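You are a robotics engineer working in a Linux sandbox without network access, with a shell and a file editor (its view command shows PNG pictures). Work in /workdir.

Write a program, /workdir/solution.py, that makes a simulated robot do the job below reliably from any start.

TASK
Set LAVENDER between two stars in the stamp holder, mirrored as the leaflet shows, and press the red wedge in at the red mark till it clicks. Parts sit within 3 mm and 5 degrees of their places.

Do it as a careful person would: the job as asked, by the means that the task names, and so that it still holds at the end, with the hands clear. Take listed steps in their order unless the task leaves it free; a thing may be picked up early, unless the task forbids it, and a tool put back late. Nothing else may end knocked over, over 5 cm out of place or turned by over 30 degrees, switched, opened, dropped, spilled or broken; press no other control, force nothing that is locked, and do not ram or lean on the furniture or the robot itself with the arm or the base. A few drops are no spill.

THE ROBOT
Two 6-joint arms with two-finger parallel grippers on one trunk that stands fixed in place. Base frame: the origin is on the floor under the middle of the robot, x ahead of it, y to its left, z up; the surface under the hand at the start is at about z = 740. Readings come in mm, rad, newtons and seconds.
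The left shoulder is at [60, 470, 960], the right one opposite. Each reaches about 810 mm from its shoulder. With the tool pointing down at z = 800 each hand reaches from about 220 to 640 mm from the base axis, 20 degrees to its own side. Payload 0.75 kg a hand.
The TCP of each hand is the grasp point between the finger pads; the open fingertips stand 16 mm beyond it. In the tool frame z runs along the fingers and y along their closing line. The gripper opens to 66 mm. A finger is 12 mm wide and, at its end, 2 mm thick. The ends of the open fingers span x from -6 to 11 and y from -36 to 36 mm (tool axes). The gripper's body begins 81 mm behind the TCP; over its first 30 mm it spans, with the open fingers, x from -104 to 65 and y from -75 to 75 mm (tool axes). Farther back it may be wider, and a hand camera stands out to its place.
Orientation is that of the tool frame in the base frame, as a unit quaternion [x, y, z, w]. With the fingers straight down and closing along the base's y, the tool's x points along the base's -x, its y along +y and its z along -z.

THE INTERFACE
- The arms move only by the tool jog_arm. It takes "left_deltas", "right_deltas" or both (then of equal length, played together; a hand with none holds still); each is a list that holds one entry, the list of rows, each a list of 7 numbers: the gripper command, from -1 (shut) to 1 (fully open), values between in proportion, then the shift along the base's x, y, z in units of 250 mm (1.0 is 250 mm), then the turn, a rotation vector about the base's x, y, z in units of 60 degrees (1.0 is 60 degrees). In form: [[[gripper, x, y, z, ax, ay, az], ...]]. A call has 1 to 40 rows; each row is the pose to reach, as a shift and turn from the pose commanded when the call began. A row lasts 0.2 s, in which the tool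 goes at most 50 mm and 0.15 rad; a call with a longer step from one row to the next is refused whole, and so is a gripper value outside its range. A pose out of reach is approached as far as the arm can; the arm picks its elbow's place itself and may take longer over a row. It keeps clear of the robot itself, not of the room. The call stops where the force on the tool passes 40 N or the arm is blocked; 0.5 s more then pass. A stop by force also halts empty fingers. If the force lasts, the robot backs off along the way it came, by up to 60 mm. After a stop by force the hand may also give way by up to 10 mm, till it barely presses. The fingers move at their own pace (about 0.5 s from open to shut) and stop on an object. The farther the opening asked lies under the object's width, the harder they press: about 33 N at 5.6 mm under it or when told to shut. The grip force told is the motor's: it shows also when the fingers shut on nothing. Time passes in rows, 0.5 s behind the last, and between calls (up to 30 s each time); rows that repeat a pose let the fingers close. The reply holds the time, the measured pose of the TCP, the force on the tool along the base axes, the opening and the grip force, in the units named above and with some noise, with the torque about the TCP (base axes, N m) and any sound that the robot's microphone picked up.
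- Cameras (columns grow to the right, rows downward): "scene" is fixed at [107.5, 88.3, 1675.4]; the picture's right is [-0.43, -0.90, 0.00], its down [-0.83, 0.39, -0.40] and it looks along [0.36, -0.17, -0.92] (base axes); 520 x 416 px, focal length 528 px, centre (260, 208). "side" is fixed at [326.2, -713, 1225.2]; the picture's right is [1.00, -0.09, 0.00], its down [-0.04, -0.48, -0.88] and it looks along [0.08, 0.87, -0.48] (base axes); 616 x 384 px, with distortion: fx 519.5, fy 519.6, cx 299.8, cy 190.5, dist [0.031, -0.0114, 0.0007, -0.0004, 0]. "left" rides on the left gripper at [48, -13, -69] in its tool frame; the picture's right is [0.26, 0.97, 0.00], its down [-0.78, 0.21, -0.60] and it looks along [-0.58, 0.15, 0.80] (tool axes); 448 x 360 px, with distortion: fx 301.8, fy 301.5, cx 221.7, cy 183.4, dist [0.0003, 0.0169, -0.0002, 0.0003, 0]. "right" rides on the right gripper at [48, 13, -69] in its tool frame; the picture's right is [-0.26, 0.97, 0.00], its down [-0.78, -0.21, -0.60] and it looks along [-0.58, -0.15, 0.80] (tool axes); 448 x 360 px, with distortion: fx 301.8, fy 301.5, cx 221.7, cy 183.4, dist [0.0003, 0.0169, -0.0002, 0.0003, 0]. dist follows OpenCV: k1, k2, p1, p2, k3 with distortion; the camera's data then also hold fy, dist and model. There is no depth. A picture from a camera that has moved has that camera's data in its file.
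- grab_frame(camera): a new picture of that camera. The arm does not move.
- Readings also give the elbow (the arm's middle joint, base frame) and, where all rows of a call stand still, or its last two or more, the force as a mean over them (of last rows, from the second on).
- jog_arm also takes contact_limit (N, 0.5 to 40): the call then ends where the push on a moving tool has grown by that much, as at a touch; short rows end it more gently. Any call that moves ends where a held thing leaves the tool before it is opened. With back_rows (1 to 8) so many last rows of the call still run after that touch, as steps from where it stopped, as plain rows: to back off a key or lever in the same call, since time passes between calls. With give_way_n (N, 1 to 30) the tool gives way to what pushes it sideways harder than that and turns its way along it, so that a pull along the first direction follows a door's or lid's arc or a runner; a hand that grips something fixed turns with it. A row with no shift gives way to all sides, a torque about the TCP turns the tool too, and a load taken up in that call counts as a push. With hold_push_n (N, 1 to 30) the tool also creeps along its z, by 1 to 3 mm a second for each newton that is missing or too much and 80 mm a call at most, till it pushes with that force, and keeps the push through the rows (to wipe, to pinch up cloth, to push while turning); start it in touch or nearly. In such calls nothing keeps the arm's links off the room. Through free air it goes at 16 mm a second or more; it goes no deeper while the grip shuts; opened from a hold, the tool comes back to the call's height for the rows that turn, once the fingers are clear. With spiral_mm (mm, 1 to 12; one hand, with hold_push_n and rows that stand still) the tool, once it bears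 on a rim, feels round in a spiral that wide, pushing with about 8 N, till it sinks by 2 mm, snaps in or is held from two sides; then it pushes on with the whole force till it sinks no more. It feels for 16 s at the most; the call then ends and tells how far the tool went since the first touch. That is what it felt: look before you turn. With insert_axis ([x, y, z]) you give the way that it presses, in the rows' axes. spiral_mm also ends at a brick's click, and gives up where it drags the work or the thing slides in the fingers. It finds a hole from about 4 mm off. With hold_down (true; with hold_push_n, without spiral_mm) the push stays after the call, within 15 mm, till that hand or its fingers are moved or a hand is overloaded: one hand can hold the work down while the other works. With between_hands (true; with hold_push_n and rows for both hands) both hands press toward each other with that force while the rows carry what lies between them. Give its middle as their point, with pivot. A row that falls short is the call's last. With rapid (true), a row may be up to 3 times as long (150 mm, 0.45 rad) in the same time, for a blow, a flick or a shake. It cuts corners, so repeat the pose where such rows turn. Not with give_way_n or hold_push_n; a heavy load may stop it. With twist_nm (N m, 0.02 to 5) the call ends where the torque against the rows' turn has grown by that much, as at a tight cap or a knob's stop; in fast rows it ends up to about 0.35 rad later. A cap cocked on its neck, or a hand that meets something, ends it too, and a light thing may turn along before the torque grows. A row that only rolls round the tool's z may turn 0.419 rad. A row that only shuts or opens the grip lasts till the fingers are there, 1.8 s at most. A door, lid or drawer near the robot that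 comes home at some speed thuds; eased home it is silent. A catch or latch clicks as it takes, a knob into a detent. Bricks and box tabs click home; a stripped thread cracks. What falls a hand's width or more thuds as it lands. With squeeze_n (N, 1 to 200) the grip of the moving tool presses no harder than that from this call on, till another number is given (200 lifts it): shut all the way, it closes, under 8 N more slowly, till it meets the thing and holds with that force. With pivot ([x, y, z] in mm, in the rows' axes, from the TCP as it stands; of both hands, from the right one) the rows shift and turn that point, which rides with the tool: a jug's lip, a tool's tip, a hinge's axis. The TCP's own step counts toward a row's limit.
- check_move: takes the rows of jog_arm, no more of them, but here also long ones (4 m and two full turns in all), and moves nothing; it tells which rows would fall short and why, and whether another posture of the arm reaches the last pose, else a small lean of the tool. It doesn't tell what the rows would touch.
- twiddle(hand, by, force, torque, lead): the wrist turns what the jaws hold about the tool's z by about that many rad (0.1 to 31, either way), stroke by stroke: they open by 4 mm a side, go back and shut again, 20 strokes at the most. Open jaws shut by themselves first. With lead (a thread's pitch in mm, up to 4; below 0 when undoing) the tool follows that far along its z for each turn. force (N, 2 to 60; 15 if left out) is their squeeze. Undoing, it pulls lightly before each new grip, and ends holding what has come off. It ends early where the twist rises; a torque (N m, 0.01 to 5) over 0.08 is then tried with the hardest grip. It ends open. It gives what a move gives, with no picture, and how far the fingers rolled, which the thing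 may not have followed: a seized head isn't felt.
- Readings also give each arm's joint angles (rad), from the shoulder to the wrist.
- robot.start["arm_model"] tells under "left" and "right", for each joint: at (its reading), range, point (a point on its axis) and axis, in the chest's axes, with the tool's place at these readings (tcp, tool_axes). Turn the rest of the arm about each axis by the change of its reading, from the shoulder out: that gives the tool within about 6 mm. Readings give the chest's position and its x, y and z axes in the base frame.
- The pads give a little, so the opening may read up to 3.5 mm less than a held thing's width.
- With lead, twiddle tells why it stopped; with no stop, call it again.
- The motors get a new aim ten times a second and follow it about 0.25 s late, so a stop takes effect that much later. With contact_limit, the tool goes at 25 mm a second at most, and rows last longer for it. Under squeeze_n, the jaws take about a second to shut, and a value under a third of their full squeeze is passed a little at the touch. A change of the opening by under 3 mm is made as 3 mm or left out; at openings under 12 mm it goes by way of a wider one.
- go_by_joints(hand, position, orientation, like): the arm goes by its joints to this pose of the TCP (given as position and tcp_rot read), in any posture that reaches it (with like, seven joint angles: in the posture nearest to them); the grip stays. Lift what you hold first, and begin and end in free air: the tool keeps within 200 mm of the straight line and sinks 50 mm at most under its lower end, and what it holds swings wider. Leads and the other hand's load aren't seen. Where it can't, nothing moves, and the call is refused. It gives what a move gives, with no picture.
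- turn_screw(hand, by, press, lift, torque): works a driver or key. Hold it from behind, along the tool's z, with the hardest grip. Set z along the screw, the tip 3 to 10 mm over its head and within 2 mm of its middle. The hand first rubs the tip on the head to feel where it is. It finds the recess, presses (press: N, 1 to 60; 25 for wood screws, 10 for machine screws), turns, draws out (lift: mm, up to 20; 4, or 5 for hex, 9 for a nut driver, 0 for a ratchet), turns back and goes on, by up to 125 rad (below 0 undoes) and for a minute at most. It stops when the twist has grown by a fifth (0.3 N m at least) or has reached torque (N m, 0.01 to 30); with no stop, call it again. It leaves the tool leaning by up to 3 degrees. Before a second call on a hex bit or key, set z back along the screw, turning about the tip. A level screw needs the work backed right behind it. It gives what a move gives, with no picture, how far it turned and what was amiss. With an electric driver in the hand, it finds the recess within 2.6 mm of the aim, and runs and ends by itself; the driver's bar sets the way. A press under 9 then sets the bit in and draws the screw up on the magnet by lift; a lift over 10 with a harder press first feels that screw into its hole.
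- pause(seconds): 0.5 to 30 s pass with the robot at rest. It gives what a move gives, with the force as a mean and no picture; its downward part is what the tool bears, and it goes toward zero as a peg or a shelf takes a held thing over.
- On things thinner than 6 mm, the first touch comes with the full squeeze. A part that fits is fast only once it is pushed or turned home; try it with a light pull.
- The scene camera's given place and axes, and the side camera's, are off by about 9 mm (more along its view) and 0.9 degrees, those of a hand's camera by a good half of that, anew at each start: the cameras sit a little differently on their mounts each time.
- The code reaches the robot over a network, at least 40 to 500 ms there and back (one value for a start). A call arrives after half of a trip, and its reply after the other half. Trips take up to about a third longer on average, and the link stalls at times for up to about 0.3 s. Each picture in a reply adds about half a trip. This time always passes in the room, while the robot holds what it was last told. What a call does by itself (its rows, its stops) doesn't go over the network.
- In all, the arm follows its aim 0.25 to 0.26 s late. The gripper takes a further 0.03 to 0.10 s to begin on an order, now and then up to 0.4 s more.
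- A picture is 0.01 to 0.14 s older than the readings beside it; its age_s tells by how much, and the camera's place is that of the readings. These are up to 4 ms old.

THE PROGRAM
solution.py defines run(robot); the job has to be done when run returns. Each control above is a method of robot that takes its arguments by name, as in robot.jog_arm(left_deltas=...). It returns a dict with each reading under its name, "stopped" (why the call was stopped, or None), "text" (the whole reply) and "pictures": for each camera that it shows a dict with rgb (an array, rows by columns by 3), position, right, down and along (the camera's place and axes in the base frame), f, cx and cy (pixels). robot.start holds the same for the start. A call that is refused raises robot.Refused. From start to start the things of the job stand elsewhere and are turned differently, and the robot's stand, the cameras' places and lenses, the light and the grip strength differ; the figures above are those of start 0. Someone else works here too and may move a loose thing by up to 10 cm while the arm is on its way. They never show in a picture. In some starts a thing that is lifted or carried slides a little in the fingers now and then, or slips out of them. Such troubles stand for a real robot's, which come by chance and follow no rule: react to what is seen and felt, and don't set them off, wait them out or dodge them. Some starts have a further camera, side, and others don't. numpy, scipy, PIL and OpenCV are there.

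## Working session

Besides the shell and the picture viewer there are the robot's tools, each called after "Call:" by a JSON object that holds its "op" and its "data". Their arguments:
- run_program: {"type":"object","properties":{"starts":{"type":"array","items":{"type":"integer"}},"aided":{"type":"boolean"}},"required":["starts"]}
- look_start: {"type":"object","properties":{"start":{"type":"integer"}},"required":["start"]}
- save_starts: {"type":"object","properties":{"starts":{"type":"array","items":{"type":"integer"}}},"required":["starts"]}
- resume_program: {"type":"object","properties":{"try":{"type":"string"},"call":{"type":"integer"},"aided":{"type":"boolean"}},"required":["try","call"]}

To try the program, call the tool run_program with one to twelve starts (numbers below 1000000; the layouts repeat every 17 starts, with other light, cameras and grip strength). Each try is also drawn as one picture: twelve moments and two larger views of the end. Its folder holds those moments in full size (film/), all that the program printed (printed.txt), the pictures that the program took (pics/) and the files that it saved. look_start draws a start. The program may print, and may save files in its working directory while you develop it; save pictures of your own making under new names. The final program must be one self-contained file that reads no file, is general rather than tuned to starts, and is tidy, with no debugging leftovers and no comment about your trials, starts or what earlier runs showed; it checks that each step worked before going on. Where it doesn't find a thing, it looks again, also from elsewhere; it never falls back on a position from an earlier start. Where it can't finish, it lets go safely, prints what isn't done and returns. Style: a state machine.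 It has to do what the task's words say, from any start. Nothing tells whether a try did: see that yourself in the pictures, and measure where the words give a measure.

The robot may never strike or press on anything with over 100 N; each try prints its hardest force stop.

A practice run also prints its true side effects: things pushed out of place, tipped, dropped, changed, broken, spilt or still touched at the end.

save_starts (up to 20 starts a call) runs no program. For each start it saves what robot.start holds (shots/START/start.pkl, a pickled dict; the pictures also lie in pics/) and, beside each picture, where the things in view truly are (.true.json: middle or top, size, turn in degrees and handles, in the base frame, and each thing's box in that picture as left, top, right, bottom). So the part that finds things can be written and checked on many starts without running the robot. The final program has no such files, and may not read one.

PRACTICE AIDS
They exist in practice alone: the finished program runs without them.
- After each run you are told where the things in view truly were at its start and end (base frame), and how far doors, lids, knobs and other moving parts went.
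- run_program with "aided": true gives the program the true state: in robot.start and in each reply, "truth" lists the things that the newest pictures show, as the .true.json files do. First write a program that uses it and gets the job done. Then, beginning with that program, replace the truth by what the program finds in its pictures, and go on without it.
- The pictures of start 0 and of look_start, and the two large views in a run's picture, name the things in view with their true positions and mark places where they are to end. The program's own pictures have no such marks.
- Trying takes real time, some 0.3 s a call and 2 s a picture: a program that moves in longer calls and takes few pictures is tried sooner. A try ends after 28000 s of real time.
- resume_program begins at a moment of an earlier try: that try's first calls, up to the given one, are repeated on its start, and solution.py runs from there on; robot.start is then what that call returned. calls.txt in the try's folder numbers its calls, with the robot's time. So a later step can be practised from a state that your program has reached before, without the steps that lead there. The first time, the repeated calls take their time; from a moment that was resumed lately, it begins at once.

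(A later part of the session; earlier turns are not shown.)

```bash
cd /workdir && cat src/p5_plan.py; cat src/harness.py; cat ed.py rep.py see.py hv.py hm.py hs.py; ls; ls runs 2>/dev/null | tail -20
```

```text
# ---------------------------------------------------------------- planning

POINTING_DOWN = np.diag([-1.0, 1.0, -1.0])
GRASP_DEPTH = 8.0
PITCHES = (0, 12, -12, 22, -22, 30, -30, 36, -36, 45, -45, 52, -52)
SPARE_OPENING = 14.0
GRAB_OPENING = 50.0
HOVER = 38.0


class Grasp:
    """A hand and its tool's pose in the frame of the thing that it holds."""

    def __init__(self, arm, body, rest, quarter, pitch):
        half = abs(rest) @ body.half
        turn = rot_z(quarter * 90 * DEG) @ POINTING_DOWN @ rot_y(pitch * DEG)
        tip = np.array([0, 0, max(half[2] - GRASP_DEPTH, 0)])
        self.arm, self.pitch = arm, pitch
        self.tool = frame(rest.T) @ frame(turn, tip - turn @ PAD_MIDDLE)
        self.width = 2 * half[1 - quarter % 2]
        self.over_row = math.asin(self.tool[0, 2]) / DEG
        if body.material == WOOD and self.slot_cost() < math.inf:
            self.tool = shifted(self.tool, (max(self.over_row / 5, 2), 0, 0))

    def slot_cost(self):
        """How ill the grasp suits the slot.

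        Fingers that lean over the row have to hold a block near its far side, and a low camera sees little.
        """
        if abs(self.tool[1, 1]) < 0.9 or self.tool[2, 2] > 0 or not -53 < self.over_row < 37:
            return math.inf
        return (max(self.over_row - 12, 0) / 10) ** 2 + 2 * (self.pitch < 0)


def grasps_of(world, body, rests):
    return [Grasp(arm, body, rest, quarter, pitch)
            for arm in world.arms.values() for rest in rests for quarter in range(4) for pitch in PITCHES]


def hover_over(tool):
    """Where the tool waits and looks before it goes down to this pose."""
    way = np.array([0, 0, 1]) - tool[:3, 2]
    return shifted(tool, HOVER * way / way[2])


def effort(world, body, arm, tool, opening, spare=5.0):
    """How awkward it is to have the tool at this pose, with room for the hover; infinite where it can't be."""
    if tool[2, 2] > -0.52 - 0.01 * spare or abs(tool[2, 1]) > 0.1:
        return math.inf
    q = arm.reaches(tool, spare)
    if q is None or arm.reaches(hover_over(tool), spare) is None:
        return math.inf
    room = world.clearance(tool, opening, body) + 0.5 * (5 - spare)
    if room < 0.8:
        return math.inf
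    stretch = norm(wrist_offset(arm.hand, tool))
    return ((math.acos(min(-tool[2, 2], 1)) / (30 * DEG)) ** 2 + max(0, stretch - 560) / 20 + 2 / room
            + max(0, abs(q[5]) - 2.6) + max(0, 0.6 - q[4]) * 3)


def free_spots(world, body, count=5):
    """Places on the table with room round them, spread over what the arms reach."""
    places = grid(np.arange(310, 560, 20), np.arange(-420, 421, 20), (TABLE_Z + 13,))
    others = [other for other in world.bodies if other is not body]
    room = np.min([other.distances(places) for other in others] + [np.full(len(places), 70)], 0)
    spots = []
    for wish in ((350, 0), (360, 90), (360, -90), (390, 260), (390, -260))[:count]:
        scores = room - 0.25 * norm(places[:, :2] - wish, axis=1) - 1000 * (room < 30)
        for spot in spots:
            scores -= 1000 * (norm(places - spot, axis=1) < 45)
        spots.append(places[scores.argmax()])
    return spots


def table_poses(world, body, rests):
    return [body.resting(rot_z(yaw * DEG) @ rest, spot)
            for spot in free_spots(world, body) for rest in rests for yaw in range(0, 360, 30)]


def place_along_slot(index):
    """Where the middle of the row's next thing belongs when there are so many before it."""
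    return -SLOT_HALF_LENGTH + 2 * BLOCK_HALF[0] * index + (BLOCK_HALF if index < len(ROW) else WEDGE_HALF)[0]


def seat_in_slot(body, x):
    return frame(position=(x, 0, HOLDER_HALF[2] - SLOT_DEPTH + body.half[2]))


def slot_goals(holder_pose, body, index):
    """A thing's place in the row and, at a cost, places from which the blocks after it can push it there."""
    return [(holder_pose @ seat_in_slot(body, place_along_slot(index) + 4 + short), short / 4)
            for short in (0, 12, 24, 36) if short <= 12 * max(0, len(ROW) - 3 - index)]


def slot_in_reach(world, holder_pose, spare):
    """Whether the arms could set the rest of the row with the holder in this pose."""
    block = Body(WOOD, (0, 0))
    grasps = [grasp for grasp in grasps_of(world, block, RESTS[:1]) if grasp.slot_cost() < math.inf]
    return all(any(grasp.arm.reaches(goal @ grasp.tool, spare) is not None
                   and world.room(apply(goal @ grasp.tool, GRIPPER_BODY), []) > 10
                   for goal, _ in slot_goals(holder_pose, block, index) for grasp in grasps)
               for index in range(len(world.row), len(ROW) + 1))


def plan_pull(world):
    """The hand, its tool's pose in the holder's frame and the least shift that brings the slot in reach; or None."""
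    holder = world.holder
    outline = apply(holder.pose, grid(np.linspace(-1, 1, 22), (-1, 1), (0,)) * holder.half)
    grips = [(arm, frame(turn, (x, 0, HOLDER_HALF[2] - 15) - turn @ PAD_MIDDLE), abs(x) / 40 + (pitch < 0))
             for arm in world.arms.values() for x in range(-90, 91, 30) for pitch in PITCHES for yaw in (0, math.pi)
             for turn in [rot_z(yaw) @ POINTING_DOWN @ rot_y(pitch * DEG)]]
    for shift in sorted(grid(range(-100, 1, 10), range(-100, 101, 20), (0,)), key=norm)[1:]:
        way = np.linspace(0 * shift, shift, 13)
        if (world.room(np.vstack([outline + step for step in way[2:]]), world.loose()) < 4
                or not slot_in_reach(world, shifted(holder.pose, shift), 14)):
            continue
        options = [(toll + max(effort(world, holder, arm, shifted(holder.pose @ grip, step), FULL_OPENING)
                               for step in way[::3]), arm, grip) for arm, grip, toll in grips]
        cost, arm, grip = min(options, key=lambda option: option[0])
        if cost < math.inf:
            return arm, grip, shift
    return None


class Move:
    """Take a thing with this grasp, as if it stood at one pose, and leave it in another."""

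    def __init__(self, cost, body, grasp, source, target):
        self.cost, self.body, self.grasp, self.target = cost, body, grasp, target
        self.taken_at = inv(body.pose) @ source @ grasp.tool


def like_turns(body):
    """The turns that leave a thing looking the same."""
    twofold = body.material == RED or body.letter in SAME_WHEN_TURNED
    return [frame(rot_z(math.pi * half_turns)) for half_turns in range(1 + twofold)]


def plan_move(world, body, goals, in_slot, spare):
    """The next move of a thing towards one of its goals, given as (pose, cost), or None.

    It searches backwards from the goals through resting poses on the table.
    """
    grasps = grasps_of(world, body, RESTS[:1] if body.upright else RESTS)
    sources = [(nudged(body.pose @ turn, (0, 0, 0, 0, 0, slack * DEG)), abs(slack) / 5)
               for turn in like_turns(body) for slack in (0, 10, -10, 20, -20)]
    stages = [(pose, 5.0) for pose in table_poses(world, body, RESTS[:1] if body.upright else RESTS[:5])]
    poses, tolls = zip(*sources, *stages, *goals)
    keys = list(range(len(poses)))
    here, between, ends = ({key: tolls[key] for key in part} for part in (
        keys[:len(sources)], keys[len(sources):-len(goals)], keys[-len(goals):]))

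    @functools.cache
    def cost(key, grasp):
        return effort(world, body, grasp.arm, poses[key] @ grasp.tool, grasp.width + SPARE_OPENING, spare)

    def cheapest(grasp, places):
        return min(((cost(key, grasp) + toll, key) for key, toll in places.items()), default=(math.inf, None))

    handicaps = {grasp: grasp.slot_cost() if in_slot else 0.0 for grasp in grasps}
    best = None
    for _ in range(5):
        onward = {grasp: (leaving + handicap, target) for grasp, handicap in handicaps.items() if handicap < math.inf
                  for leaving, target in [cheapest(grasp, ends)] if leaving < math.inf}
        moves = [Move(taking + leaving, body, grasp, poses[source], poses[target])
                 for grasp, (leaving, target) in onward.items()
                 for taking, source in [cheapest(grasp, here)] if taking < math.inf]
        best = min(filter(None, [best, *moves]), key=lambda move: move.cost, default=None)
        if not onward or (best and best.cost < min(leaving for leaving, _ in onward.values()) + 8):
            break
        ends = {key: total for key, toll in between.items()
                for total in [toll + min(cost(key, grasp) + leaving for grasp, (leaving, _) in onward.items())]
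                if total < math.inf}
        handicaps = dict.fromkeys(grasps, 0.0)
    return best


def plan_press(world, body):
    """The hand and the tool's pose with a corner of its shut fingertips on the top of a thing, or None."""
    top, options = apply(body.pose, (0, 0, body.half[2])), []
    for arm, yaw, pitch in itertools.product(world.arms.values(), range(0, 360, 15), PITCHES[1:-2]):
        turn = rot_z(yaw * DEG) @ POINTING_DOWN @ rot_y(pitch * DEG)
        tool = frame(turn, top - turn @ (PAD_MIDDLE - (math.copysign(4, pitch), 0, 0)))
        cost = min(effort(world, body, arm, tool, 0.0, 12), effort(world, body, arm, tool, 0.0, 3) + 10)
        options.append((cost + 0.5 * (pitch < 0), arm, tool))
    cost, arm, tool = min(options, key=lambda option: option[0])
    return (arm, tool) if cost < math.inf else None


def plan_grab(world, body, yaws):
    """The hand and the tool's pose to grab a thing of unknown pose as low as can be, closing along a yaw; or None."""
    others, options = world.everything(), []
    for arm, yaw, quarter, pitch in itertools.product(world.arms.values(), yaws, range(4), PITCHES[:-2]):
        turn = rot_z(yaw + quarter * 90 * DEG) @ POINTING_DOWN @ rot_y(pitch * DEG)
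        tool = frame(turn, (*body.position[:2], TABLE_Z + 6) - turn @ PAD_MIDDLE)
        if arm.reaches(raised(tool, 30), 5) is None:
            continue
        swept = np.vstack([finger_points(opening) for opening in (GRAB_OPENING, 40.0, 30.0, 20.0)])
        height = next((z for z in np.arange(0, 50, 1.5) if world.room(apply(raised(tool, z), swept), others) > 1), None)
        if height is not None:
            tool = raised(tool, height)
            options.append((effort(world, body, arm, tool, GRAB_OPENING) + height / 3, arm, tool))
    cost, arm, tool = min(options, key=lambda option: option[0], default=(math.inf, None, None))
    return (arm, tool) if cost < math.inf else None


def plan_view(world, arm, point, distance, seen_from, axis=None):
    """A tool pose whose camera shows this point, from above or along an axis, and from a new side; or None."""
    bearing = math.atan2(*(point - SHOULDER[arm.hand])[1::-1])
    sight = arm.mount[:3, :3] @ (0, -0.25, 0.97)
    options = []
    for pitch, swing in itertools.product((20, 10, -5, -20, -35, -50), (0, 45, -45, 90, -90, 135, -135)):
        turn = rot_z(bearing + swing * DEG) @ POINTING_DOWN @ rot_y(pitch * DEG)
        side = -turn @ sight
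        worth = min(side[2], 0.96) if axis is None else min(abs(side @ axis), 0.7)
        worth -= abs(swing) / 1500 + sum(0.3 * math.exp(20 * (side @ earlier - 1)) for earlier in seen_from)
        options.append((worth, side, frame(turn, point + distance * side - turn @ arm.mount[:3, 3])))
    for _, side, tool in sorted(options, key=lambda option: -option[0]):
        if side[2] > 0.4 and arm.reaches(tool, 8) is not None and world.clearance(tool, FULL_OPENING) > 25:
            seen_from.append(side)
            return tool
    return None


def lifted(arm, q, height, back):
    """The joint angles with the tool so much higher and nearer to the shoulder."""
    tool = raised(forward(arm.hand, q), height)
    wrist = wrist_offset(arm.hand, tool)
    back += max(0, norm(wrist) - REACH + 5)
    return inverse(arm.hand, shifted(tool, -back * wrist * (1, 1, 0) / norm(wrist[:2])))


def plan_route(world, arm, goal):
    """Joint angles to pass through on the way to a goal, clear of everything known."""
    held = world.held if world.held and world.held.arm is arm else None
    others = [body for body in world.everything() if body is not held]

    def room(q):
        tool = true_tool(arm.hand, q, arm.errors)
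        load = world.room(apply(tool @ held.seat, CORNERS * held.half), others) if held else math.inf
        return min(world.clearance(tool, round(arm.width)), load)

    def least_room(path):
        least = math.inf
        for a, b in zip([arm.joints] + path, path):
            steps = math.ceil(abs(b - a) @ (20, 20, 15, 7, 8, 5)) + 1
            least = min(least, *map(room, np.linspace(a, b, steps + 1)[1:]))
        return least

    enough = min(22.0, room(arm.joints) - 1, room(goal) - 1)
    near = abs(goal - arm.joints).max() < 0.25
    routes = []
    for height, back in ((0, 0), (30, 0), (65, 0), (65, 110), (130, 0), (130, 150), (230, 150))[0 if near else 1:]:
        path = [lifted(arm, q, height, back) for q in (arm.joints, goal) if height] + [goal]
        if back:
            path = [lifted(arm, arm.joints, 40, 0), *path[:2], lifted(arm, goal, 40, 0), goal]
        routes.append((least_room(path), path))
        if routes[-1][0] >= enough:
            break
    return max(routes, key=lambda route: route[0])[1]


def parking(hand, loaded=False):
    """The joint angles of an arm out of the way; with a load it stays low over the table."""
    side = np.sign(SHOULDER[hand][1])
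    if loaded:
        return inverse(hand, frame(POINTING_DOWN, (340, 400 * side, TABLE_Z + 85)))
    return np.array([50 * DEG * side, -0.33, 1.95, 0.0, 1.5, 0.0])




# ======== dev harness
import pickle, traceback, time as _time
np.set_printoptions(precision=2, suppress=True, linewidth=200)
_LOGF = open('dev.txt', 'w')
_SNAP = {}
def dbg(*a):
    print(*a, file=_LOGF, flush=True)
class _Rec:
    def __init__(s, r):
        s._r = r; s.start = r.start; s.Refused = r.Refused; s.log = [('start', {}, s._strip(r.start))]; s.truth = {}
    def _strip(s, o):
        o = dict(o)
        if o.get('pictures'):
            o['pictures'] = {c: dict(p, rgb=cv2.imencode('.png', p['rgb'])[1]) for c, p in o['pictures'].items()}
        return o
    def __getattr__(s, n):
        f = getattr(s._r, n)
        def g(**k):
            o = f(**k)
            s.log.append((n, k, s._strip(o)))
            if o.get('truth'): s.truth = o['truth']
            if n != 'grab_frame':
                extra = [l for l in o['text'].split('\n') if any(w in l.lower() for w in ('reach', 'sound', 'click', 'thud', 'heard', 'left the', 'slip'))]
                if o['stopped'] or extra: dbg('   !! call', len(s.log) - 1, o['stopped'], extra)
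            return o
        return g
def _snap(w):
    import copy
    def body(b): return copy.deepcopy({k: (v.hand if k == 'arm' and v else v) for k, v in b.__dict__.items() if k != 'shape'})
    w.everything()
    return dict(bodies=[body(b) for b in w.bodies], row=[body(b) for b in w.row], held=body(w.held) if w.held else None,
                errors=w.errors.copy(), covariance=w.covariance.astype(np.float64).copy(), leaflet=w.leaflet, last=dict(w.last_posture),
                mounts={h: a.mount for h, a in w.arms.items()})
_look, _scan = World.look, World.scan
def _yaw(p): return math.degrees(math.atan2(p[1, 0], p[0, 0]))
def _dlook(self, arm):
    e0 = arm.errors.copy(); s0 = _snap(self)
    v = _look(self, arm)
    d = step_between(true_tool(arm.hand, arm.joints, e0), arm.tool())
    n = len(self.robot.log) - 1
    _SNAP[n] = (s0, _snap(self), v.pose)
    dbg('  look', n, arm.hand, 'corr', d[:3].round(1), (d[3:] / DEG).round(1), 'sup', ' '.join(f"{b.letter or ['','?','H','W'][b.material]}{s:.1f}" for b, s in v.supports.items()),
        'n', len(self.bodies))
    return v
def _dscan(self):
    s0 = _snap(self)
    v = _scan(self)
    n = len(self.robot.log) - 1
    _SNAP[n] = (s0, _snap(self), None if v is None else v.pose)
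    dbg('  scan', n, 'n', len(s0['bodies']), '->', len(self.bodies))
    return v
World.look, World.scan = _dlook, _dscan
def show(w):
    dbg('MAP', ' '.join(f"{b.letter or ['', '?', 'H', 'W'][b.material]}({b.position[0]:.0f},{b.position[1]:.0f}{'' if b.upright else ',lying' if b.posed else ',unposed'}{',%.2f' % b.certainty if b.material != BROWN else ''})" for b in w.bodies))
def rel(w, body):
    w.everything()
    L = inv(w.holder.pose) @ body.pose
    s = step_between(np.eye(4), L)
    bottom = apply(L, (0, 0, -body.half[2])) - (0, 0, 17)
    return f"bottom {bottom.round(1)} turn {(s[3:] / DEG).round(1)} F {body.arm.reply[body.arm.hand + '_wrist_force']}"
def restore(robot, snap):
    """a World from a snapshot"""
    w = World(robot)
    def body(d):
        b = Body(d['material'], (0, 0)); b.__dict__.update(d)
        if b.arm: b.arm = w.arms[b.arm]
        return b
    w.bodies, w.row, w.held = [body(d) for d in snap['bodies']], [body(d) for d in snap['row']], snap['held'] and body(snap['held'])
    w.errors[:], w.covariance, w.leaflet, w.last_posture = snap['errors'], snap['covariance'].copy(), snap['leaflet'], dict(snap['last'])
    w.holder = next((b for b in w.bodies if b.material == BROWN), None)
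    for h, a in w.arms.items(): a.mount, a.mount_known = snap['mounts'][h], True
    return w
_run = run
def run(robot):
    r = _Rec(robot)
    try:
        _run(r)
    except Exception:
        traceback.print_exc(); dbg(traceback.format_exc())
    finally:
        pickle.dump(r.log, open('log.pkl', 'wb')); pickle.dump(_SNAP, open('snap.pkl', 'wb'))
def sub(f,a,b):
    f='/workdir/src/'+f; s=open(f).read(); assert s.count(a)==1,(f,a,s.count(a)); open(f,'w').write(s.replace(a,b))
def cut(f,a,b,new):
    f='/workdir/src/'+f; s=open(f).read(); assert s.count(a)==1,(f,a,s.count(a)); i=s.index(a); j=s.index(b,i+len(a)); open(f,'w').write(s[:i]+new+s[j:])
"""rep.py RUNGLOB: short report of runs"""
import sys,glob,re
for d in sorted(glob.glob('/workdir/runs/'+sys.argv[1]+'*')):
    try: L=open(d+'/dev.txt').read().split('\n')
    except Exception: continue
    st=[l.split()[1:] for l in L if l.startswith('STATE')]
    short={'PREPARE':'','SURVEY':'v','CHOOSE':'','SEARCH':'S','PULL':'U','PICK':'p','FISH':'F','CARRY':'','SET_DOWN':'d','INSERT':'i','INSPECT':'N','PRESS':'P','RECOVER':'R','FINISH':'.'}
    print(d.split('/')[-1],''.join(short[s[0]] for s in st),st[-1][1],'SNAP' if any('snap' in l for l in L) else 'nosnap',open(d+'/printed.txt').read().strip()[:150])
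    n=0
    for i,l in enumerate(L):
        if l.startswith('STATE'): n=l.split()[2]
        if l.startswith('SETBACK'):
            t=l
            if 'Traceback' in l:
                j=i+1
                while L[j].startswith(' '): j+=1
                t=' | '.join(x.strip() for x in L[j-3:j+1])
            print('     ',n,t[:230])
        elif '!!' in l and 'snap' not in l: print('     ',l.strip()[:200])
"""see.py RUN calls... [labels|redo|raw|before]: overlays of the map after these looks -> v/a.png. redo: rerun the look with the present code"""
import sys,pickle,os,cv2,numpy as np,glob,copy
run=glob.glob('/workdir/runs/'+sys.argv[1])[0]; draw=[int(a) for a in sys.argv[2:] if a.isdigit()]
log=pickle.load(open(run+'/log.pkl','rb'))
snap=pickle.load(open(run+'/snap.pkl','rb')) if os.path.exists(run+'/snap.pkl') else {}
os.makedirs('/tmp/rp',exist_ok=True); os.chdir('/tmp/rp')
if os.path.exists('/workdir/v/a.png'): os.remove('/workdir/v/a.png')
exec(compile(open('/workdir/solution.py').read(),'/workdir/solution.py','exec'))
dbg=print
def un(o):
    o=dict(o)
    if o.get('pictures'): o['pictures']={c:dict(p,rgb=cv2.imdecode(p['rgb'],1)) for c,p in o['pictures'].items()}
    return o
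class Mock:
    class Refused(Exception): pass
    def __init__(s,n):
        s.n=n; s.log=[0]*(n+1); k=n-1
        while log[k][0]=='grab_frame': k-=1
        s.start=un(log[k][2])
    def pause(s,**k): return s.start
    def grab_frame(s,**k): return un(log[s.n][2])
PAL=np.array([[80,160,80],[120,210,240],[30,70,130],[0,0,255],[40,40,40],[255,255,255]],np.uint8)
def picture(w,v,n,sc=1.5):
    base=PAL[v.labels] if 'labels' in sys.argv else v.rgb[...,::-1].astype(np.uint8)
    im=cv2.resize(base,None,fx=sc,fy=sc,interpolation=cv2.INTER_CUBIC)
    f=lambda p:tuple(int(x) for x in np.clip((p+0.5)*sc-0.5,-5000,5000)*16)
    for b in w.everything() if w else ():
        P,_,_,o=b.edge_points(v)
        if not len(P): continue
        W=apply(b.pose,P)
        for other in w.everything():
            if other is not b and len(W): W=W[~other.hides(v.eye,W)]
        if len(W):
            for p in v.project(W[v.local(W)[:,2]>15]): cv2.circle(im,f(p),9,(255,255,0) if b.posed else (255,0,255),-1,cv2.LINE_AA,4)
        if v.local(b.position)[2]>20 and b not in w.row: cv2.putText(im,b.letter or '',tuple(x//16+14 for x in f(v.project(b.position))),0,.5,(0,0,255),1)
    for c in cv2.findContours(v.covered,cv2.RETR_EXTERNAL,cv2.CHAIN_APPROX_SIMPLE)[0]: cv2.polylines(im,[(c*sc).astype(np.int32)],True,(0,255,255),1)
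    cv2.putText(im,str(n),(5,20),0,.7,(255,255,255),2)
    return cv2.resize(im,(672,540))
def state(n,mode=None):
    cam=log[n][1]['camera']; r=Mock(n)
    if n not in snap or 'raw' in sys.argv: return None,View(r.grab_frame()['pictures'][cam])
    redo='redo' in sys.argv or mode=='redo'
    w=restore(r,copy.deepcopy(snap[n][0 if redo or 'before' in sys.argv or mode=='before' else 1]))
    if redo: v=w.scan() if cam=='scene' else w.look(w.arms[cam])
    elif cam=='scene':
        v=View(r.grab_frame()['pictures'][cam])
        if snap[n][2] is not None: v.pose=snap[n][2]
    else: v=w.arms[cam].picture()
    return w,v
if draw:
    ims=[]
    for n in draw:
        w,v=state(n)
        if os.environ.get('X'): exec(open('/workdir/'+os.environ['X']).read())
        ims.append(picture(w,v,n))
    c=3 if len(ims)>4 or len(ims)==3 else 2 if len(ims)>1 else 1
    while len(ims)%c: ims.append(ims[0]*0)
    out=np.vstack([np.hstack(ims[i:i+c]) for i in range(0,len(ims),c)])
    if c==3: out=cv2.resize(out,None,fx=0.75,fy=0.75,interpolation=cv2.INTER_AREA)
    cv2.imwrite('/workdir/v/a.png',out)
"""hv.py RUN:call ... [redo]: zoom on held thing, before (top) and after (bottom)"""
import sys
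items=[a.split(':') for a in sys.argv[1:] if ':' in a]; flags=[a for a in sys.argv[1:] if ':' not in a]
sys.argv=['x',items[0][0]]
exec(open('/workdir/see.py').read())
ims=[]
for r,n in items:
  n=int(n); run=glob.glob('/workdir/runs/'+r)[0]; log=pickle.load(open(run+'/log.pkl','rb')); snap=pickle.load(open(run+'/snap.pkl','rb'))
  for mode in ('before','redo' if 'redo' in flags else None):
    w,v=state(n,mode)
    b=w.held; w.everything()
    print(r,n,mode,b.seat[:3,3],(math.atan2(b.seat[0,2],-b.seat[2,2])/DEG))
    base=cv2.resize(v.rgb[...,::-1].astype(np.uint8),None,fx=3,fy=3,interpolation=cv2.INTER_CUBIC)
    if mode=='before': c=(v.project(b.position)*3).astype(int)
    P,_,_,_=b.edge_points(v)
    for p in v.project(apply(b.pose,P)): cv2.circle(base,tuple((p*3+1).astype(int)),1,(255,255,0),-1)
    im=base[c[1]-190:c[1]+190,c[0]-190:c[0]+190].copy(); cv2.putText(im,f'{r} {n}',(5,18),0,.55,(255,255,255),1); ims.append(im)
cv2.imwrite('/workdir/v/a.png',np.vstack([np.hstack(ims[0::2]),np.hstack(ims[1::2])]))
"""hm.py RUNS: rerun measure_held"""
import sys,time
runs=sys.argv[1:]
sys.argv=['x','017_start0']
exec(open('/workdir/see.py').read())
last=[]
def dbg(*a): last[:]=a
stats=[]
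for run in sorted(sum((glob.glob('/workdir/runs/'+a+'*') for a in runs),[])):
    log=pickle.load(open(run+'/log.pkl','rb')); snap=pickle.load(open(run+'/snap.pkl','rb'))
    for n,(a,b,_) in snap.items():
        if a['held'] and a['held']['posed'] and log[n][1]['camera']==a['held']['arm']:
            w,v=state(n,'before'); s0=w.held.seat.copy(); t=time.time(); w.measure_held(v); t=time.time()-t
            st=step_between(s0,w.held.seat); stats.append([last[1],*last[3],*last[5],t])
            if last[5][2]>0.75 or min(last[5][:2])<0.6: print(run.split('/')[-1]+':%d'%n,w.held.letter,*last[1:],st[:3].round(1),(st[3:]/DEG).round(1),flush=True)
stats=np.array(stats); print(len(stats),(stats[:,0]>1).mean(),np.percentile(stats,[5,25,50,95],axis=0))
"""hs.py RUNGLOB: seat changes measured in the runs"""
import sys,glob,pickle,numpy as np
from scipy.spatial.transform import Rotation as R
np.set_printoptions(precision=1,suppress=True)
tot=0;allv=[]
for d in sorted(sum((glob.glob('/workdir/runs/'+a+'*') for a in sys.argv[1:]),[])):
    try: snap=pickle.load(open(d+'/snap.pkl','rb'))
    except Exception: continue
    for n,(a,b,_) in snap.items():
        if a['held'] and b['held'] and a['held']['posed']:
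            s0,s1=a['held']['seat'],b['held']['seat']
            dp=s1[:3,3]-s0[:3,3]; dr=np.degrees(R.from_matrix(s1[:3,:3]@s0[:3,:3].T).as_rotvec())
            if np.any(dp): tot+=1; allv.append(np.r_[dp,dr])
            if np.linalg.norm(dp)>2.2 or np.linalg.norm(dr)>3.5: print(d.split('/')[-1],n,a['held']['letter'],a['held']['material'],dp,dr)
print(tot,np.median(np.abs(allv),0),np.percentile(np.abs(allv),95,0))
ba0.py
build.sh
c1.py
devlib.py
dry.py
dumpw.py
e1.py
e2.py
e3.py
e4.py
e5.py
ed.py
fg.pkl
fg.py
fr.py
fr2.py
fr3.py
fr4.py
g1.py
hm.py
hs.py
hv.py
jd.py
k0.py
km.py
km_chain.py
lean.py
letters.pkl
lo.py
mk.sh
pics
rep.py
replay.py
rm.py
rm2.py
runs
see.py
sheet.py
shots
solution.py
src
src_old012
src_old015
src_old017
start0
t1.py
t2.py
t3.py
t4.py
t5.py
t6.py
truth.py
v
vis0.py
wf.py
wf2.py
wf3.py
wv.py
wv2.py
xb.py
013_start5
014_start0
015_start0
015_start5
016_start0
016_start13
016_start5
017_start0
017_start1
017_start11
017_start12
017_start15
017_start9
018_start0
019_start0
019_start2
019_start26
019_start3
019_start4
019_start6
```

```bash
cd /workdir && python3 rep.py 019 && grep -n -B14 -A6 "didn't go into" runs/019_start6/dev.txt | cut -c1-200 | head -80; grep -h "   in " runs/019_*/dev.txt | cut -c1-120 | awk 'NR%3==0' | head -24
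```

```text
019_start0 vpipdpipipipdpipipipdpipipiNpdpiNP. 490 SNAP 
019_start2 vpipdpipdpipdpipipipipipdpipiNpdpidpidpiPRNP. 582 SNAP 
      539 SETBACK the wedge didn't click
019_start26 vUNpipipdpipipipdpipipRNpipdpipiNpdpiNP. 543 SNAP 
      331 SETBACK the fingers didn't get hold
019_start3 vpipdpipipipipipiSNSNpipipiNpiNP. 468 SNAP 
019_start4 vpipdpipdpipdpipipdpipipdpipdpipiNpdpiNP. 561 SNAP 
019_start6 vpiSNSNpdpipiRNdNFdNpiSNSNFSNFSNFSNFSNFS. 613 nosnap Not done: 1 of 10 blocks are set and the wedge hasn't clicked; the holder or the next part can't be found or reached.
      195 SETBACK a thing didn't go into the slot
112-  look 189 left corr [-0.1 -0.4 -0.1] [ 0.  0. -0.] sup H0.5 E0.9 n 13
113-   pick miss [0.48 0.27 0.54]
114-   held 1 first [0.78 0.92] best [0.78 0.92 0.27]
115-  look 194 left corr [0.1 0.  0.1] [ 0. -0.  0.] sup H0.7 n 12
116-STATE CARRY 195
117-STATE INSERT 195
118-   held 28 first [0.73 0.86] best [0.73 0.86 0.42]
119-  look 198 left corr [-0.5  1.2  1. ] [0.1 0.3 0.3] sup H0.9 L1.0 E1.0 n 12
120-    bottom [-40.5   3.   27.9] turn [ 9.  -0.1  0.8] F [1.8, -0.4, 1.2]
121-   held 28 first [0.71 0.87] best [0.71 0.87 0.2 ]
122-  look 201 left corr [ 0.4  0.  -0.1] [-0.   0.  -0.1] sup H0.9 L1.0 n 12
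123-    bottom [-40.4   3.5   4.7] turn [8.7 0.2 0.2] F [-1.5, 1.3, 1.3]
124-   again bottom [-37.9   3.4   5.8] turn [9.2 0.2 0.2] F [-0.2, 1.0, -3.5]
125-   in 11.5 bottom [-35.7   3.3   0.5] turn [ 0.9 -0.8  0.2] F [-9.2, 4.3, 11.6]
126:SETBACK a thing didn't go into the slot
127-STATE RECOVER 205
128-  scan 207 n 12 -> 12
129-STATE INSPECT 208
130-   held 1 first [0.76 0.91] best [0.76 0.91 0.22]
131-  look 210 left corr [ 0.1 -0.8 -0.5] [ 0.  -0.2 -0.1] sup H1.0 E1.0 N1.0 V1.0 P1.0 n 12
132-   held 28 first [0.46 0.87] best [0.46 0.87 0.17]
   in 11.5 bottom [-39.8  -0.2 -12.8] turn [0.  0.1 0.2] F [-10.1, 8.5, 1.3]
   in 11.5 bottom [  9.6  -0.8 -12.7] turn [-0.   0.1 -0. ] F [-10.0, -7.0, 2.4]
   in 11.5 bottom [ 58.5   0.  -11.7] turn [ 0.2 -0.1 -0.1] F [-10.4, -7.0, 1.4]
   in 11.5 bottom [-72.5  -0.5 -12.2] turn [-0.1  0.1  0.2] F [-7.0, 5.5, 0.9]
   in 11.5 bottom [-23.7  -0.5 -11.7] turn [-0.1  0.1  0.2] F [-7.8, 5.5, 1.2]
   in 11.5 bottom [ 24.9   0.  -12.3] turn [0.1 0.3 0.2] F [-9.3, 7.3, 0.1]
   in 11.5 bottom [ 74.1  -1.2 -12.5] turn [-0.3  0.1 -0.1] F [-7.2, -4.4, 0.9]
   in 11.5 bottom [-55.6  -0.9 -12. ] turn [-0.1  0.2  0. ] F [-10.7, 8.1, 0.9]
   in 11.5 bottom [ -7.3  -0.8 -11.7] turn [-0.3 -0.1 -0.2] F [-10.3, 6.8, 1.9]
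   in 11.5 bottom [ 41.   -0.5 -11.9] turn [-0.1 -0.1 -0. ] F [-10.0, 8.9, 0.7]
   in 11.5 bottom [ 80.6  -0.1 -11.7] turn [-0.  -0.1 -0.1] F [-7.6, -3.4, 3.3]
   in 11.5 bottom [-37.3  -0.3 -11.6] turn [0.  0.2 0. ] F [-8.2, 7.0, 1.2]
   in 11.5 bottom [ 11.8  -0.7 -11.6] turn [-0.   0.2  0. ] F [-8.9, 7.6, 0.5]
   in 11.5 bottom [ 57.6  -1.2 -11.5] turn [-0.1 -0.1  0.1] F [-9.9, -6.3, 0.9]
   in 11.5 bottom [-71.3  -1.9 -12. ] turn [-0.2  0.2 -0.1] F [-7.0, 4.7, 1.3]
   in 11.5 bottom [-22.7  -0.3  -9.8] turn [-0.1  0.1  0.4] F [-7.4, 5.6, 0.8]
   in 11.5 bottom [26.  -0.6 -9.6] turn [0.1 0.2 0.2] F [-8.1, 5.4, 0.7]
   in 11.5 bottom [ 72.   -0.6 -12.3] turn [-0.3  0.1  0.3] F [-4.0, 3.2, 1.3]
   in 11.5 bottom [-55.1  -1.  -12. ] turn [-0.1 -0.   0.1] F [-7.1, 5.0, 0.7]
```

```bash
cd /workdir && for d in runs/017_* runs/018_* runs/019_*; do echo $d; grep -E "^   (touch|press)" $d/dev.txt | cut -c1-140; done
```

```text
runs/017_start0
runs/017_start1
   touch left 388 [-1.15 -1.07  0.08] [2.3, -0.9, 4.4]
   press 8 [-0.6   0.01 -0.49] [-2.9, 0.4, 8.9] 0
   press 15 [-0.01 -0.51 -1.49] [4.3, -1.8, 12.4] 1
runs/017_start11
   touch left 530 [ 1.42 -0.86  0.66] [1.0, -0.1, 2.9]
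   press 8 [ 1.23 -0.76  0.16] [6.1, -3.6, 8.4] 0
   press 15 [ 0.83 -0.45 -0.94] [5.7, -3.1, 12.3] 1
runs/017_start12
   touch left 459 [-1.02 -1.21  0.59] [1.8, -2.0, 3.5]
   press 8 [-0.46 -0.58  0.34] [-1.9, 0.2, 7.1] 0
   press 15 [-0.48 -0.39 -0.34] [4.7, -3.1, 13.6] 0
   press 21 [-0.55 -0.41 -1.58] [6.8, -3.4, 18.8] 1
runs/017_start15
   touch right 509 [-1.68  1.08  0.26] [0.5, 1.0, 2.0]
   press 8 [-0.41  0.53 -0.28] [-1.7, -1.5, 5.6] 0
   press 15 [-0.78 -0.08 -1.68] [5.2, 3.4, 11.2] 1
runs/017_start9
   touch right 514 [-1.13  1.43 -0.18] [2.8, 2.8, 4.1]
   press 8 [-1.8   0.86 -0.77] [-1.9, -1.4, 8.8] 0
   press 15 [-0.24 -0.1  -1.52] [-2.0, -1.8, 14.8] 1
runs/018_start0
runs/019_start0
   touch right 486 [-0.15  0.73 -0.05] [0.8, 1.3, 1.9]
   press 8 [-1.42  0.   -1.03] [0.5, -0.4, 8.6] 0
   press 15 [-1.11 -0.64 -1.82] [5.6, 3.3, 11.3] 1
runs/019_start2
   touch left 552 [0.1  0.41 0.13] [2.1, -1.0, 6.4]
   press 8 [-2.28 -0.28 -0.3 ] [-6.1, 7.4, 8.3] 0
   press 15 [-3.83 -0.62 -1.43] [1.5, -0.1, 14.4] 0
   press 21 [-4.45 -0.35 -1.34] [5.8, -4.3, 21.6] 0
   press 27 [-6.16 -0.15 -1.86] [-0.5, 3.5, 27.5] 0
   press 33 [-6.52 -0.59 -2.06] [6.1, -4.5, 35.9] 0
   touch left 578 [0.16 1.31 0.18] [-1.2, 2.6, 3.3]
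   press 8 [-1.75 -0.12 -0.36] [-2.7, 4.9, 7.4] 0
   press 15 [-2.43 -0.26 -1.35] [0.6, -0.1, 12.2] 1
runs/019_start26
   touch right 539 [-0.39  0.84  1.19] [2.1, 2.2, 3.2]
   press 8 [-0.95  0.27  0.46] [2.1, 2.8, 8.8] 0
   press 15 [-0.29 -0.29 -0.58] [1.8, 0.7, 14.0] 1
runs/019_start3
   touch right 463 [-0.72  0.98  0.39] [0.5, -0.6, 3.0]
   press 8 [-1.14  0.39  0.07] [0.9, 0.9, 7.7] 0
   press 15 [-1.8  -0.78 -0.43] [3.3, 3.9, 13.3] 0
   press 21 [-0.32  0.44 -0.94] [0.4, -1.2, 17.6] 1
runs/019_start4
   touch left 557 [ 0.82 -0.1   0.48] [-1.9, 2.1, 4.8]
   press 8 [ 0.89 -0.18 -0.2 ] [2.7, -3.2, 9.7] 0
   press 15 [-0.28 -1.35 -1.26] [4.2, -3.2, 14.3] 1
runs/019_start6
```

```bash
cd /workdir && ls runs/019_start4 runs/019_start4/film; cat runs/019_start4/printed.txt | head; du -sh runs; df -h . | tail -1
```

```text
runs/019_start4:
calls.txt
dev.txt
film
film.png
log.pkl
pics
printed.txt
snap.pkl
solution.py

runs/019_start4/film:
00_0s.png
01_36s.png
02_78s.png
03_105s.png
04_157s.png
05_226s.png
06_322s.png
07_452s.png
08_625s.png
09_732s.png
10_860s.png
11_951s.png
2.2G	runs
/dev/vda        252G  3.7G   78G   5% /
```

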